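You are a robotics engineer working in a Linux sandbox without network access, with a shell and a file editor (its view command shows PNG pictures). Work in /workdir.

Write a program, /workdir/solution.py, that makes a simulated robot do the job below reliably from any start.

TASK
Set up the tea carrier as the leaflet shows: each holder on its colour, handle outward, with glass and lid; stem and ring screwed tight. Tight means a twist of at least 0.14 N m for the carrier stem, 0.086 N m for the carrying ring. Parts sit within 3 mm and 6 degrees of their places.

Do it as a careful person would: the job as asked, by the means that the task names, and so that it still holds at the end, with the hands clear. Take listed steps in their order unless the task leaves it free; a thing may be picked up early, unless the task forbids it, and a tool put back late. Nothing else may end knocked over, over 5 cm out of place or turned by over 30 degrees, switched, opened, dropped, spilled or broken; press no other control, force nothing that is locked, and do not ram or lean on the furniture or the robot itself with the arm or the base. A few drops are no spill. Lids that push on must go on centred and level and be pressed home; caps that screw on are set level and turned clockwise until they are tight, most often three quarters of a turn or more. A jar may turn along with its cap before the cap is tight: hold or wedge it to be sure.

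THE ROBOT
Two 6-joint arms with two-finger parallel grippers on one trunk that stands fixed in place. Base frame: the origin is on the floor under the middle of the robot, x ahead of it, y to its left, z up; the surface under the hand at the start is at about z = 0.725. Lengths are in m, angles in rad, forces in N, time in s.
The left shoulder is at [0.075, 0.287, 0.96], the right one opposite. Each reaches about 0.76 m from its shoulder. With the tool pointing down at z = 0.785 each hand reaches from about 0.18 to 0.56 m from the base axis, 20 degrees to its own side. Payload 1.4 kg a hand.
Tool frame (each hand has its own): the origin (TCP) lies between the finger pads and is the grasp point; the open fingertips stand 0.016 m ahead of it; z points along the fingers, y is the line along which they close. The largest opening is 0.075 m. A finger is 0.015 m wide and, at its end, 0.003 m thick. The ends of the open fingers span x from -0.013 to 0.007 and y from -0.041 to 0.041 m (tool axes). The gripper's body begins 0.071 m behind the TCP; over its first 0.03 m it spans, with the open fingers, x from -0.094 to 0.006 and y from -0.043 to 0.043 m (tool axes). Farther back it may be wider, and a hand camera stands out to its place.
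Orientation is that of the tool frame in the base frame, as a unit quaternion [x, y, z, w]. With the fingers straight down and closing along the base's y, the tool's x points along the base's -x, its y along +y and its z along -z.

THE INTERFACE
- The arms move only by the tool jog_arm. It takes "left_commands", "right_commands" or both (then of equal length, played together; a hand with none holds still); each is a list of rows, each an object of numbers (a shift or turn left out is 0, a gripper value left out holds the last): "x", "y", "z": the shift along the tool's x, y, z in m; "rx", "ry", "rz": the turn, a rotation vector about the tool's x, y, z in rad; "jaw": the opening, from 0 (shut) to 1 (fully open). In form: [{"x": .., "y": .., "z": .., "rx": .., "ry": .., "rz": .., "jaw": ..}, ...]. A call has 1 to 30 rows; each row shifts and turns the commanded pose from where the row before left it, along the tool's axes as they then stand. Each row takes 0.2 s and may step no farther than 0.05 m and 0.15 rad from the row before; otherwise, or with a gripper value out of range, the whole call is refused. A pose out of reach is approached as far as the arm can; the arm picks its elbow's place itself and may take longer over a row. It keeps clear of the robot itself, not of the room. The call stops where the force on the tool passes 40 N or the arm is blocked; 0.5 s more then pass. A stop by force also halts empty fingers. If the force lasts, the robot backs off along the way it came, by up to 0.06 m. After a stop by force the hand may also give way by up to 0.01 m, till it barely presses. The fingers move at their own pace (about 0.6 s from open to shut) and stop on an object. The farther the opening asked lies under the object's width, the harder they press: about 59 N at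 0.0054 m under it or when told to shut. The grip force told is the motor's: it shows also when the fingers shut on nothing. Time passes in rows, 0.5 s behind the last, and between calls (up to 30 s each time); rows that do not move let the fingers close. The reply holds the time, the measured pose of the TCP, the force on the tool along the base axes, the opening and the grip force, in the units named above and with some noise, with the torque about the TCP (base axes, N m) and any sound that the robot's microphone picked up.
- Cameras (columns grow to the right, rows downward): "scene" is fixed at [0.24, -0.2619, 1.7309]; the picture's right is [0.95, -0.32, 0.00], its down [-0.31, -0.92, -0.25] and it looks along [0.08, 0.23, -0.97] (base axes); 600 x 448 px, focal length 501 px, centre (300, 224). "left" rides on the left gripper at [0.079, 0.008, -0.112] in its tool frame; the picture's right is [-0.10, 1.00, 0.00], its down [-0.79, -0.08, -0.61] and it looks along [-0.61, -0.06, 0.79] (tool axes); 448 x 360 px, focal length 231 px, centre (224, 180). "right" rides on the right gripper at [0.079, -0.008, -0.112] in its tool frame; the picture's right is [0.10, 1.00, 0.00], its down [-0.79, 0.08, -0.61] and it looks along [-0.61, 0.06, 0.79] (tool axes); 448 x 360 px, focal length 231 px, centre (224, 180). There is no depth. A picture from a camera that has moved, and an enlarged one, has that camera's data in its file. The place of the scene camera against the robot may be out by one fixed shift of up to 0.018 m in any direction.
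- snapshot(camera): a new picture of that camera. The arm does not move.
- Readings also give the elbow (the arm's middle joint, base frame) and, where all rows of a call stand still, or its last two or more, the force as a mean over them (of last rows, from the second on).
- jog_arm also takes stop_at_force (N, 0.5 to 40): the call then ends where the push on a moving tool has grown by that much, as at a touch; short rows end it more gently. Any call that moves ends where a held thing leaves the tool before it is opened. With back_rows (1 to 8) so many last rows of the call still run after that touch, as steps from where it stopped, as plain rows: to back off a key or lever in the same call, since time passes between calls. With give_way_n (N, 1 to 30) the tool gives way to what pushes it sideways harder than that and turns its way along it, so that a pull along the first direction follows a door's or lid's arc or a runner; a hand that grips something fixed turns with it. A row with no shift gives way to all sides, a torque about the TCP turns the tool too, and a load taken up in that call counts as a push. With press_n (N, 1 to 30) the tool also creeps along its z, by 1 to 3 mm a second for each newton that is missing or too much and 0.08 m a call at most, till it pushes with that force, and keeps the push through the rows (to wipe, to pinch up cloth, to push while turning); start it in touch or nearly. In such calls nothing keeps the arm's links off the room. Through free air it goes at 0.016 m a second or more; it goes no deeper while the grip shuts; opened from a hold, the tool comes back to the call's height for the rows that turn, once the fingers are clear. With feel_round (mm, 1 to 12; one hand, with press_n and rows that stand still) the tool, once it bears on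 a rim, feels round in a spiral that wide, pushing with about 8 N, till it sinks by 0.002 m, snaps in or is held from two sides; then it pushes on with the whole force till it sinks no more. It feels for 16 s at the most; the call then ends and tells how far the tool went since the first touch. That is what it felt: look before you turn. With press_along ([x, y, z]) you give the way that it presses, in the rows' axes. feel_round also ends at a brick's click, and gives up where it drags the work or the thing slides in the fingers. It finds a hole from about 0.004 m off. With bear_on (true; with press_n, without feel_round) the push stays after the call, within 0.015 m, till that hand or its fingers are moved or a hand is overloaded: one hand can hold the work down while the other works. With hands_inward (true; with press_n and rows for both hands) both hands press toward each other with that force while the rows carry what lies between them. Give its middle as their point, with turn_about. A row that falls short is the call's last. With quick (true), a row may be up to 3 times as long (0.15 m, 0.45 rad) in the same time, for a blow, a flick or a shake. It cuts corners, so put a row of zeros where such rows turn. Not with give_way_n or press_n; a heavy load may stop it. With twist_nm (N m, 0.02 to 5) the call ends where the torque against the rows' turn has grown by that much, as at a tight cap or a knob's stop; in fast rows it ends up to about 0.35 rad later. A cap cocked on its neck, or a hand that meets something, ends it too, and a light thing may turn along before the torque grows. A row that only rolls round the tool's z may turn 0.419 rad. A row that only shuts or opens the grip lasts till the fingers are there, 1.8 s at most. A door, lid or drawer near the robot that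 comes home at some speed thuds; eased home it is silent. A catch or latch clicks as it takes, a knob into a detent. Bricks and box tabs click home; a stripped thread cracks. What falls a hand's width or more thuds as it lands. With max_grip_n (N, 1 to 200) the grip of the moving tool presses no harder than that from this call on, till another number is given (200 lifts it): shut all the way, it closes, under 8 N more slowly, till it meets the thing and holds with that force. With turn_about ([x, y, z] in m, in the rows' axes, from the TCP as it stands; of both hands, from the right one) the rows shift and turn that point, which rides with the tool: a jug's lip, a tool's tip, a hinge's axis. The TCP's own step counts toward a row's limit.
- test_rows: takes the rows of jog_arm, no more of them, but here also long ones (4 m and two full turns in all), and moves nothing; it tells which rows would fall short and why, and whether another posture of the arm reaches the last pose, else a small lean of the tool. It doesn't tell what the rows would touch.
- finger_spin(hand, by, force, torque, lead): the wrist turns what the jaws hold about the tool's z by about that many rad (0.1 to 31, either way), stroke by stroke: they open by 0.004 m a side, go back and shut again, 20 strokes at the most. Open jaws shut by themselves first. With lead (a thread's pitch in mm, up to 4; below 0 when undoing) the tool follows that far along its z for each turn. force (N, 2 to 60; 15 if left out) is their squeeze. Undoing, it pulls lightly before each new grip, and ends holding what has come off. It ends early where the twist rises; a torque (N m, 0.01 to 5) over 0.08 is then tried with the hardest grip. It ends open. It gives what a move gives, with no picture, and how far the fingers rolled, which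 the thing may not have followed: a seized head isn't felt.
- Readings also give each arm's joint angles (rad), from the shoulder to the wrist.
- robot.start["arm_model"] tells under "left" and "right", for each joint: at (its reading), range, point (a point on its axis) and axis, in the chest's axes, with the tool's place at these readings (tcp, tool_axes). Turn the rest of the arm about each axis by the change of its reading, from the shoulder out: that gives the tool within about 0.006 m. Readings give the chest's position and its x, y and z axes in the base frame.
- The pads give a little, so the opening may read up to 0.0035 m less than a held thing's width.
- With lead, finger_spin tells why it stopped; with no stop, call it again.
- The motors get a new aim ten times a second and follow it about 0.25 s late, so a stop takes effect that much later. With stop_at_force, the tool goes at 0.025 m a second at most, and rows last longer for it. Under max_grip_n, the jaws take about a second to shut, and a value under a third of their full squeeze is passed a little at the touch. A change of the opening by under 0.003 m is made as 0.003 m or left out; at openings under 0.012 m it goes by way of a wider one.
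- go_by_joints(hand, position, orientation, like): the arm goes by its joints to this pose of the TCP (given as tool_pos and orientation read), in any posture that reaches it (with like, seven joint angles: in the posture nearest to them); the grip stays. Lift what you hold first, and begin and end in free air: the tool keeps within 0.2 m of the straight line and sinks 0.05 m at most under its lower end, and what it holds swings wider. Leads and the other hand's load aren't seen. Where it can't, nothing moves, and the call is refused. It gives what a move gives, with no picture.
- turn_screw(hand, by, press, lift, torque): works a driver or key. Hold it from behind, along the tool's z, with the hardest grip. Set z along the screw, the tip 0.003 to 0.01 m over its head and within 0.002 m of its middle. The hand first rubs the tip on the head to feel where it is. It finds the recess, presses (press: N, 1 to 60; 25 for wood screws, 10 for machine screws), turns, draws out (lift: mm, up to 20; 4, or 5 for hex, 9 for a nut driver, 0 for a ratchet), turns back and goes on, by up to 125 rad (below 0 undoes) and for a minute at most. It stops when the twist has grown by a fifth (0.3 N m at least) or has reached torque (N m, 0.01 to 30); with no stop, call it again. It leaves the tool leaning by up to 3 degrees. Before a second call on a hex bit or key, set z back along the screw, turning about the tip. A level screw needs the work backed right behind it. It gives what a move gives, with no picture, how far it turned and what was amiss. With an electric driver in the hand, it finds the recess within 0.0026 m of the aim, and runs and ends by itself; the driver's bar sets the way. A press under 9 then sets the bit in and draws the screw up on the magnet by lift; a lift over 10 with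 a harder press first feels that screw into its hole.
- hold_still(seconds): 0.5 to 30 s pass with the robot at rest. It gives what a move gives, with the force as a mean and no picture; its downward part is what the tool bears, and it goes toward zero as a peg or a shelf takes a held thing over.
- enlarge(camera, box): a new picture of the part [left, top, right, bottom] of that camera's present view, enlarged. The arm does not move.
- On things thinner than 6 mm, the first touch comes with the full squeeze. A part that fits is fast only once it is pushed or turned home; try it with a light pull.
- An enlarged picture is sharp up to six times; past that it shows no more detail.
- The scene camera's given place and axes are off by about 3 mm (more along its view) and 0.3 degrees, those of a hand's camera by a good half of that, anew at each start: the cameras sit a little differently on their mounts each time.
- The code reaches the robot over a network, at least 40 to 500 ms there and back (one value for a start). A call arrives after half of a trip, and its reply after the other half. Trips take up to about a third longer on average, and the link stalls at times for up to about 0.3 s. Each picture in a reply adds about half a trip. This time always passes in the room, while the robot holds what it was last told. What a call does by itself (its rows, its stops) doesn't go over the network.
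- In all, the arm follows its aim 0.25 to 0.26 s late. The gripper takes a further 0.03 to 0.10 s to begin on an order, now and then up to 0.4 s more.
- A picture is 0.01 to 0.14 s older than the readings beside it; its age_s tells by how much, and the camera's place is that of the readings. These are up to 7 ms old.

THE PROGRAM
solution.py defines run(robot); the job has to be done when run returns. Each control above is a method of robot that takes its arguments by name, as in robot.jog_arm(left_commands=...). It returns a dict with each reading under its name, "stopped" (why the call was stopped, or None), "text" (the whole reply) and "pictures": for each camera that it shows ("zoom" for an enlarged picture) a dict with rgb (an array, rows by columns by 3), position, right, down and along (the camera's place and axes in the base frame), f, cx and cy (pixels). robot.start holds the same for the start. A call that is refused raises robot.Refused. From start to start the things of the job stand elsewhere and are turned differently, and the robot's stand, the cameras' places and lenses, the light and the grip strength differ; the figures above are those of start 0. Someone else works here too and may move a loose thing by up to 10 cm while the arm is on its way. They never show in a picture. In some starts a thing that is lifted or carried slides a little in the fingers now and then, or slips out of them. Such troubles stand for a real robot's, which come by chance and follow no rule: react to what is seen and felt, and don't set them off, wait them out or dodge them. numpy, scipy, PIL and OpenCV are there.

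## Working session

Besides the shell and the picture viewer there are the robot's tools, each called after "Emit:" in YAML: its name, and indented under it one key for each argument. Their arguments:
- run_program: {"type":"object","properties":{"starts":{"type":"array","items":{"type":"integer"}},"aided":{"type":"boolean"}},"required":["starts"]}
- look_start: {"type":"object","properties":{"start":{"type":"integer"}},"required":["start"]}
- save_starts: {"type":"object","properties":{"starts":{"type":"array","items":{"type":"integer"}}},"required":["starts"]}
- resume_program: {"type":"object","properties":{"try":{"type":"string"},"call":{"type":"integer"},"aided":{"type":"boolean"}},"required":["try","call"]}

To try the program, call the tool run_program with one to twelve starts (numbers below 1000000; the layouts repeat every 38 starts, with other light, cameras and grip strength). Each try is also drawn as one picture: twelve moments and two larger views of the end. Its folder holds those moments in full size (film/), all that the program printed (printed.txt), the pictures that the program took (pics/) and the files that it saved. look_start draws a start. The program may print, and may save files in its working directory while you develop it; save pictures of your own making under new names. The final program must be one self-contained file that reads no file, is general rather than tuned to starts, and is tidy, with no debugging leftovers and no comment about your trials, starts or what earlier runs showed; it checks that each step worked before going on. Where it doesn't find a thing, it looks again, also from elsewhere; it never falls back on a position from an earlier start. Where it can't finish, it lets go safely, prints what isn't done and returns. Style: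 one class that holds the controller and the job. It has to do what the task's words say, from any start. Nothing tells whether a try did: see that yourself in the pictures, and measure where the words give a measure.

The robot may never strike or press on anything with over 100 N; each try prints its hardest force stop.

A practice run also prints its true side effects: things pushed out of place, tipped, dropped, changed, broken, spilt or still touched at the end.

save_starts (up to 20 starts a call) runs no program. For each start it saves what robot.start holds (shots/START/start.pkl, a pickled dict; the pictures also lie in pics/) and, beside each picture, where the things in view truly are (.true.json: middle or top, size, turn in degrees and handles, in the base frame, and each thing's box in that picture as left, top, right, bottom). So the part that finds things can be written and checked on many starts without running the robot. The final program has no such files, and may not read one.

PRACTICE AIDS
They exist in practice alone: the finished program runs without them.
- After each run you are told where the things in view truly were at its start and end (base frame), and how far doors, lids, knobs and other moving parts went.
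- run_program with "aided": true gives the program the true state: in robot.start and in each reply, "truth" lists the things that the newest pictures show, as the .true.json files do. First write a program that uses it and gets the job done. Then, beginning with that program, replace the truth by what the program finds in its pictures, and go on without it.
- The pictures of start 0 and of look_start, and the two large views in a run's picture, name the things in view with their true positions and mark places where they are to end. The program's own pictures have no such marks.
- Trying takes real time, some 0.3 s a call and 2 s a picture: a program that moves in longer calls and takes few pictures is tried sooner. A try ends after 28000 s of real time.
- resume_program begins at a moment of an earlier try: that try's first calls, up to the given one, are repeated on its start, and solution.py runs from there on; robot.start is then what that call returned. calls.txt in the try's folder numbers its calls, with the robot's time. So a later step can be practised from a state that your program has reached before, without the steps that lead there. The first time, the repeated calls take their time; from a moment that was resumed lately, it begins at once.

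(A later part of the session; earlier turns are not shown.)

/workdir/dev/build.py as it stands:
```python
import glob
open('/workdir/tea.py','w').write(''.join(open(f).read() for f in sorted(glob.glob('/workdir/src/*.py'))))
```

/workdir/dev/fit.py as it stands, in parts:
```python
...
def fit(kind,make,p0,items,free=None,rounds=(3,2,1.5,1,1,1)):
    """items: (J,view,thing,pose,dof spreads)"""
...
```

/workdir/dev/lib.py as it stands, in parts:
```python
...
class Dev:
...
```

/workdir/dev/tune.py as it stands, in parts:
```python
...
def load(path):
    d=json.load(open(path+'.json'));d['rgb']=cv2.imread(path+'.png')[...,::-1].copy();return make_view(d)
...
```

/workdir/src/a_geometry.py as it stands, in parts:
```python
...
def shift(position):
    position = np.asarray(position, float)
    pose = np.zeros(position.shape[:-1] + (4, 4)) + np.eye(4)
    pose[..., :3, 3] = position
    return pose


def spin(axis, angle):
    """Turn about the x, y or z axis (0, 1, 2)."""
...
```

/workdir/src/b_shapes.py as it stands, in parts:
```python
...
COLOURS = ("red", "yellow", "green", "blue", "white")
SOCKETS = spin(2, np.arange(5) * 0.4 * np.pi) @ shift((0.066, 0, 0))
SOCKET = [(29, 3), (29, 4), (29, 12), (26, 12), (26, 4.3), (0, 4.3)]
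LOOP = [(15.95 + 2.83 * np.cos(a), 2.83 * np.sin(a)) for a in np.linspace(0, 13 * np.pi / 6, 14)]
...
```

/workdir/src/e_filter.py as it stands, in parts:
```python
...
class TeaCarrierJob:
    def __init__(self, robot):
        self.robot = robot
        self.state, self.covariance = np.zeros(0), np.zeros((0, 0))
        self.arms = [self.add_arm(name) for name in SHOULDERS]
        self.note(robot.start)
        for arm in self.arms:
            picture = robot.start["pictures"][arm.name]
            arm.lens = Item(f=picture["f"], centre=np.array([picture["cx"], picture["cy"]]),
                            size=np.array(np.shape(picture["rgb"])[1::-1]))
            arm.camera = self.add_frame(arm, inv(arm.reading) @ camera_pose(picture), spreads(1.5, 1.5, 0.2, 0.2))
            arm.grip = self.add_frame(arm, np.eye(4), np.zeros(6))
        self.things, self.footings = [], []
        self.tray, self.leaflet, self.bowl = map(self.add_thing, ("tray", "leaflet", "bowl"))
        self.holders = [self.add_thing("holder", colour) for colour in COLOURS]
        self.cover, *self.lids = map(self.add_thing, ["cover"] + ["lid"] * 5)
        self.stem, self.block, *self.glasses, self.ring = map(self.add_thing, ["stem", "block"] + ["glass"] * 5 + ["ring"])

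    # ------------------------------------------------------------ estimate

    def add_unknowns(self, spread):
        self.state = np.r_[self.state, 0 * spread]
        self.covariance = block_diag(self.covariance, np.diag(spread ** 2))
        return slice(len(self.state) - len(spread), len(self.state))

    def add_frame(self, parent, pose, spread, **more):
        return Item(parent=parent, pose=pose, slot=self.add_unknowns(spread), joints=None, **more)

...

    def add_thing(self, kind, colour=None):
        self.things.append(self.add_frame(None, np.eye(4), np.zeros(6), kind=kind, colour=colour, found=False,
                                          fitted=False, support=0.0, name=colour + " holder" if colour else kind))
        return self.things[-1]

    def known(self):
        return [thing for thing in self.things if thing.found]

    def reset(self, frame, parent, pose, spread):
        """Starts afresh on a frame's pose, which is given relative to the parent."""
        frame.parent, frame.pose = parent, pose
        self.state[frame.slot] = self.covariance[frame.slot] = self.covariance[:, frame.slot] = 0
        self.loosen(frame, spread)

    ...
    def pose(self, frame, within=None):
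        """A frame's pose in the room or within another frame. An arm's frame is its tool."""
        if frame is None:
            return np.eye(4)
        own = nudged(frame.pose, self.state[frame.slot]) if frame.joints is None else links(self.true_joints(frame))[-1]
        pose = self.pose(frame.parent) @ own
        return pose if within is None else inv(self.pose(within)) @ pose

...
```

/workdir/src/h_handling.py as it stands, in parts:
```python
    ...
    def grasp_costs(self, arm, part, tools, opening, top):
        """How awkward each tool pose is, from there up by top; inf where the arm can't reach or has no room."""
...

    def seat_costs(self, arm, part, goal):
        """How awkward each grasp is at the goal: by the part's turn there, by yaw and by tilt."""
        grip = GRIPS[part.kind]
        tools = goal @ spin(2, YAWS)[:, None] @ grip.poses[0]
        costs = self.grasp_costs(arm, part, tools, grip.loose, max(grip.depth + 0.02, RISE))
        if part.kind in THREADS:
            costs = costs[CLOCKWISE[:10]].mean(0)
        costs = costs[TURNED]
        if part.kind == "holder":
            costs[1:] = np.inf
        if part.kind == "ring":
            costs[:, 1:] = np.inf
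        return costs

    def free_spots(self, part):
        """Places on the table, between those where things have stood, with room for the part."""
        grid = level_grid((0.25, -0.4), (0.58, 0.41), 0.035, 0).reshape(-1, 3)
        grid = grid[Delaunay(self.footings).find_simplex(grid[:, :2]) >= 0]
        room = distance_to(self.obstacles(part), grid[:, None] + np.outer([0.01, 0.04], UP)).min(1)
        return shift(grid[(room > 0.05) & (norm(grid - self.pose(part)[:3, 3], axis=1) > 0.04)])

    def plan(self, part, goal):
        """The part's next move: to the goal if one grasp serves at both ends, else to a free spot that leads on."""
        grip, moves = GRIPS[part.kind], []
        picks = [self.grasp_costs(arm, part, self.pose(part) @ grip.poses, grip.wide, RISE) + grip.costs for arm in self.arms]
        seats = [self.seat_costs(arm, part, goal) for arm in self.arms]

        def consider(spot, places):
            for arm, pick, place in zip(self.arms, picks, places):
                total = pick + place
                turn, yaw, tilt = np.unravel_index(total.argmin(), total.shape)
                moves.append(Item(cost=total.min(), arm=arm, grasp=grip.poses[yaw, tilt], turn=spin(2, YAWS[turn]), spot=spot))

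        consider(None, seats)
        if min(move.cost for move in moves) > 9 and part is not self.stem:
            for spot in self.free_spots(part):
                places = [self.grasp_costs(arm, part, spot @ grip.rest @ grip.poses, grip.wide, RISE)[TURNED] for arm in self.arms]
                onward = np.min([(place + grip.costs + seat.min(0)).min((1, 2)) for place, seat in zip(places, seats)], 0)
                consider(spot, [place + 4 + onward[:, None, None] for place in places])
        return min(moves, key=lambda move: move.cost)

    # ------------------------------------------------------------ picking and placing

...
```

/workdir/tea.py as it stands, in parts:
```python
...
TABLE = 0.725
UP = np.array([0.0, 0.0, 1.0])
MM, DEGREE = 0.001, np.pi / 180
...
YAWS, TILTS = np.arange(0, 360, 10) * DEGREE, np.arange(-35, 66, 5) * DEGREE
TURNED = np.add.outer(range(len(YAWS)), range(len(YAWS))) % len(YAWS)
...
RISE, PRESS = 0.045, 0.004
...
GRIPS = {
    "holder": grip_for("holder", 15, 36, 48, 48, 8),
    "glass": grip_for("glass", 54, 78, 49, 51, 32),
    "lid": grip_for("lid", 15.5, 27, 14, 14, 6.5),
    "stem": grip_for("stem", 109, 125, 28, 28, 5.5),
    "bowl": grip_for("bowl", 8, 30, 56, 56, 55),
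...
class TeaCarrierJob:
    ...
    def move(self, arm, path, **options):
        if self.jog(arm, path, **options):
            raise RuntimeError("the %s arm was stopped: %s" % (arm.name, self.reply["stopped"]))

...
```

```bash
cd /workdir && grep -v -E "follow|match|miss" runs/024_start0/log.txt | sed -E 's/ +/ /g' | cut -c1-190
```

```text
832 t1532 back [-103.97 -13.51] 10.000000000000012 [-0.8 -0.87 0.88 -0.09 -0.42 -0.55]
834 t1538 GRIP flat 10 [0, 18] 0.0049
836 t1540 T [0.02, 0.02] [0.4, -0.6, 0.5] 4.9 -9.6 None 
838 t1542 T [0.05, 0.06] [-1.1, -1.3, 0.0] 4.9 -9.8 None 
840 t1544 T [0.12, 0.08] [-0.9, -0.7, 1.2] 4.9 -10.0 None 
842 t1546 T [0.11, 0.09] [0.7, 0.7, 1.6] 4.9 -9.7 None 
844 t1548 T [0.23, 0.23] [0.8, 1.4, 0.7] 5.1 -9.2 None 
846 t1551 T [0.32, 0.28] [-1.1, -0.5, 0.2] 6.1 -9.6 None 
848 t1553 T [0.36, 0.35] [-0.1, -0.7, -0.2] 8.4 -9.8 None 
850 t1554 AFTER 0.6 0.51 [ 0.1 0.1 178.4] [ 0.1 0.2 148.5] [346.8 -35.1 724.8] [ -0.2 0. -177.6]
851 t1559 back [-83.01 18.25] 10.000000000000012 [ 2. -2.9 -1.27 -0.2 0.01 -1.14]
853 t1562 GRIP across 200 [0, 18] 0.0367
855 t1564 T [0.33, 0.25] [1.6, 0.7, 1.3] 36.5 -7.5 None 
857 t1566 T [0.08, 0.06] [0.0, -1.0, 0.6] 35.2 -11.6 None 
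859 t1569 T [-0.01, 0.04] [-1.1, 0.9, -0.3] 4.6 -11.0 None 
861 t1570 AFTER 0.7 0.51 [ -0.1 0.2 178.1] [ 0.1 0. 28.3] [346.8 -35.3 724.8] [ -0.2 0. -177.7]
862 t1572 back [-12.54 -11.94] 10.000000000000012 [ 0.18 -0.74 0.32 -0.03 -0.2 -0.12]
864 t1577 GRIP flat 15 [0, 18] 0.0049
866 t1580 T [0.05, 0.05] [0.1, 0.5, 2.3] 4.9 -9.4 None 
868 t1582 T [0.0, 0.01] [-0.9, -0.8, 0.1] 4.9 -9.9 None 
870 t1584 T [0.05, 0.05] [-0.7, -0.3, 0.6] 4.9 -10.1 None 
872 t1586 T [0.05, 0.07] [-0.4, 0.4, 1.5] 4.9 -9.7 None 
874 t1587 AFTER 0.69 0.57 [ 0.1 0.1 178.1] [ 0.2 0. 169.2] [346.7 -35.2 724.8] [ -0.2 0. -177.6]
875 t1590 back [-51.79 -51.09] 10.000000000000012 [ 0.14 -0.53 -2.14 -0.32 0.1 -0.3 ]
877 t1595 GRIP flat 22 [0, 18] 0.0049
879 t1597 T [0.18, 0.13] [-1.3, -0.1, -0.1] 4.9 -8.9 None 
881 t1599 T [0.2, 0.11] [0.2, -1.3, -0.7] 4.9 -9.7 None 
883 t1601 T [0.28, 0.28] [-0.2, -0.7, 1.0] 5.1 -9.3 None 
885 t1604 T [0.49, 0.43] [-0.3, -0.8, -0.3] 5.1 -9.0 None 
887 t1605 AFTER 0.67 0.47 [ 0.2 0.2 178.3] [ 0.1 0.1 133.3] [346.8 -35.3 724.8] [ -0.2 0. -177.6]
888 t1612 back [-90.7 93.12] 4.999999999999992 [ 0.34 -0.28 -1.95 -0.17 0.27 -0.78]
890 t1616 GRIP flat 35 [0, 18] 0.0049
892 t1618 T [0.51, 0.51] [1.3, -0.5, -0.6] 5.1 -6.6 None 
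894 t1620 T [0.68, 0.62] [1.0, -1.0, 0.8] 5.1 -8.6 None 
896 t1623 T [0.85, 0.81] [0.7, -1.4, -0.1] 5.7 -9.3 None 
898 t1626 T [0.87, 0.82] [-0.3, -1.2, -0.4] 8.0 -9.8 None 
900 t1627 AFTER 0.75 0.62 [ 0.1 0.1 178.1] [ -0.2 0.1 108.2] [346.6 -35.3 724.8] [ -0.2 0. -177.6]
901 t1630 back [53.73 67.95] 15.000000000000018 [ 0.12 -0.28 -2.55 -0.53 0.34 -0.91]
903 t1632 GRIP flat 200 [0, 18] 0.0046
905 t1634 T [0.95, 0.97] [0.8, 0.2, -0.4] 4.7 -4.5 None 
907 t1636 T [1.12, 1.07] [0.3, -0.9, 0.6] 4.9 -8.8 None 
909 t1638 T [1.09, 1.03] [0.7, -1.1, 0.8] 4.9 -9.9 None 
911 t1640 T [0.8, 0.75] [0.6, 0.4, 0.4] 4.7 -11.6 None 
913 t1642 AFTER 0.51 0.65 [ -0.1 0. 178.1] [-0.2 0.1 74.1] [344.7 -30.3 724.8] [ -0.2 0. -177. ]
```

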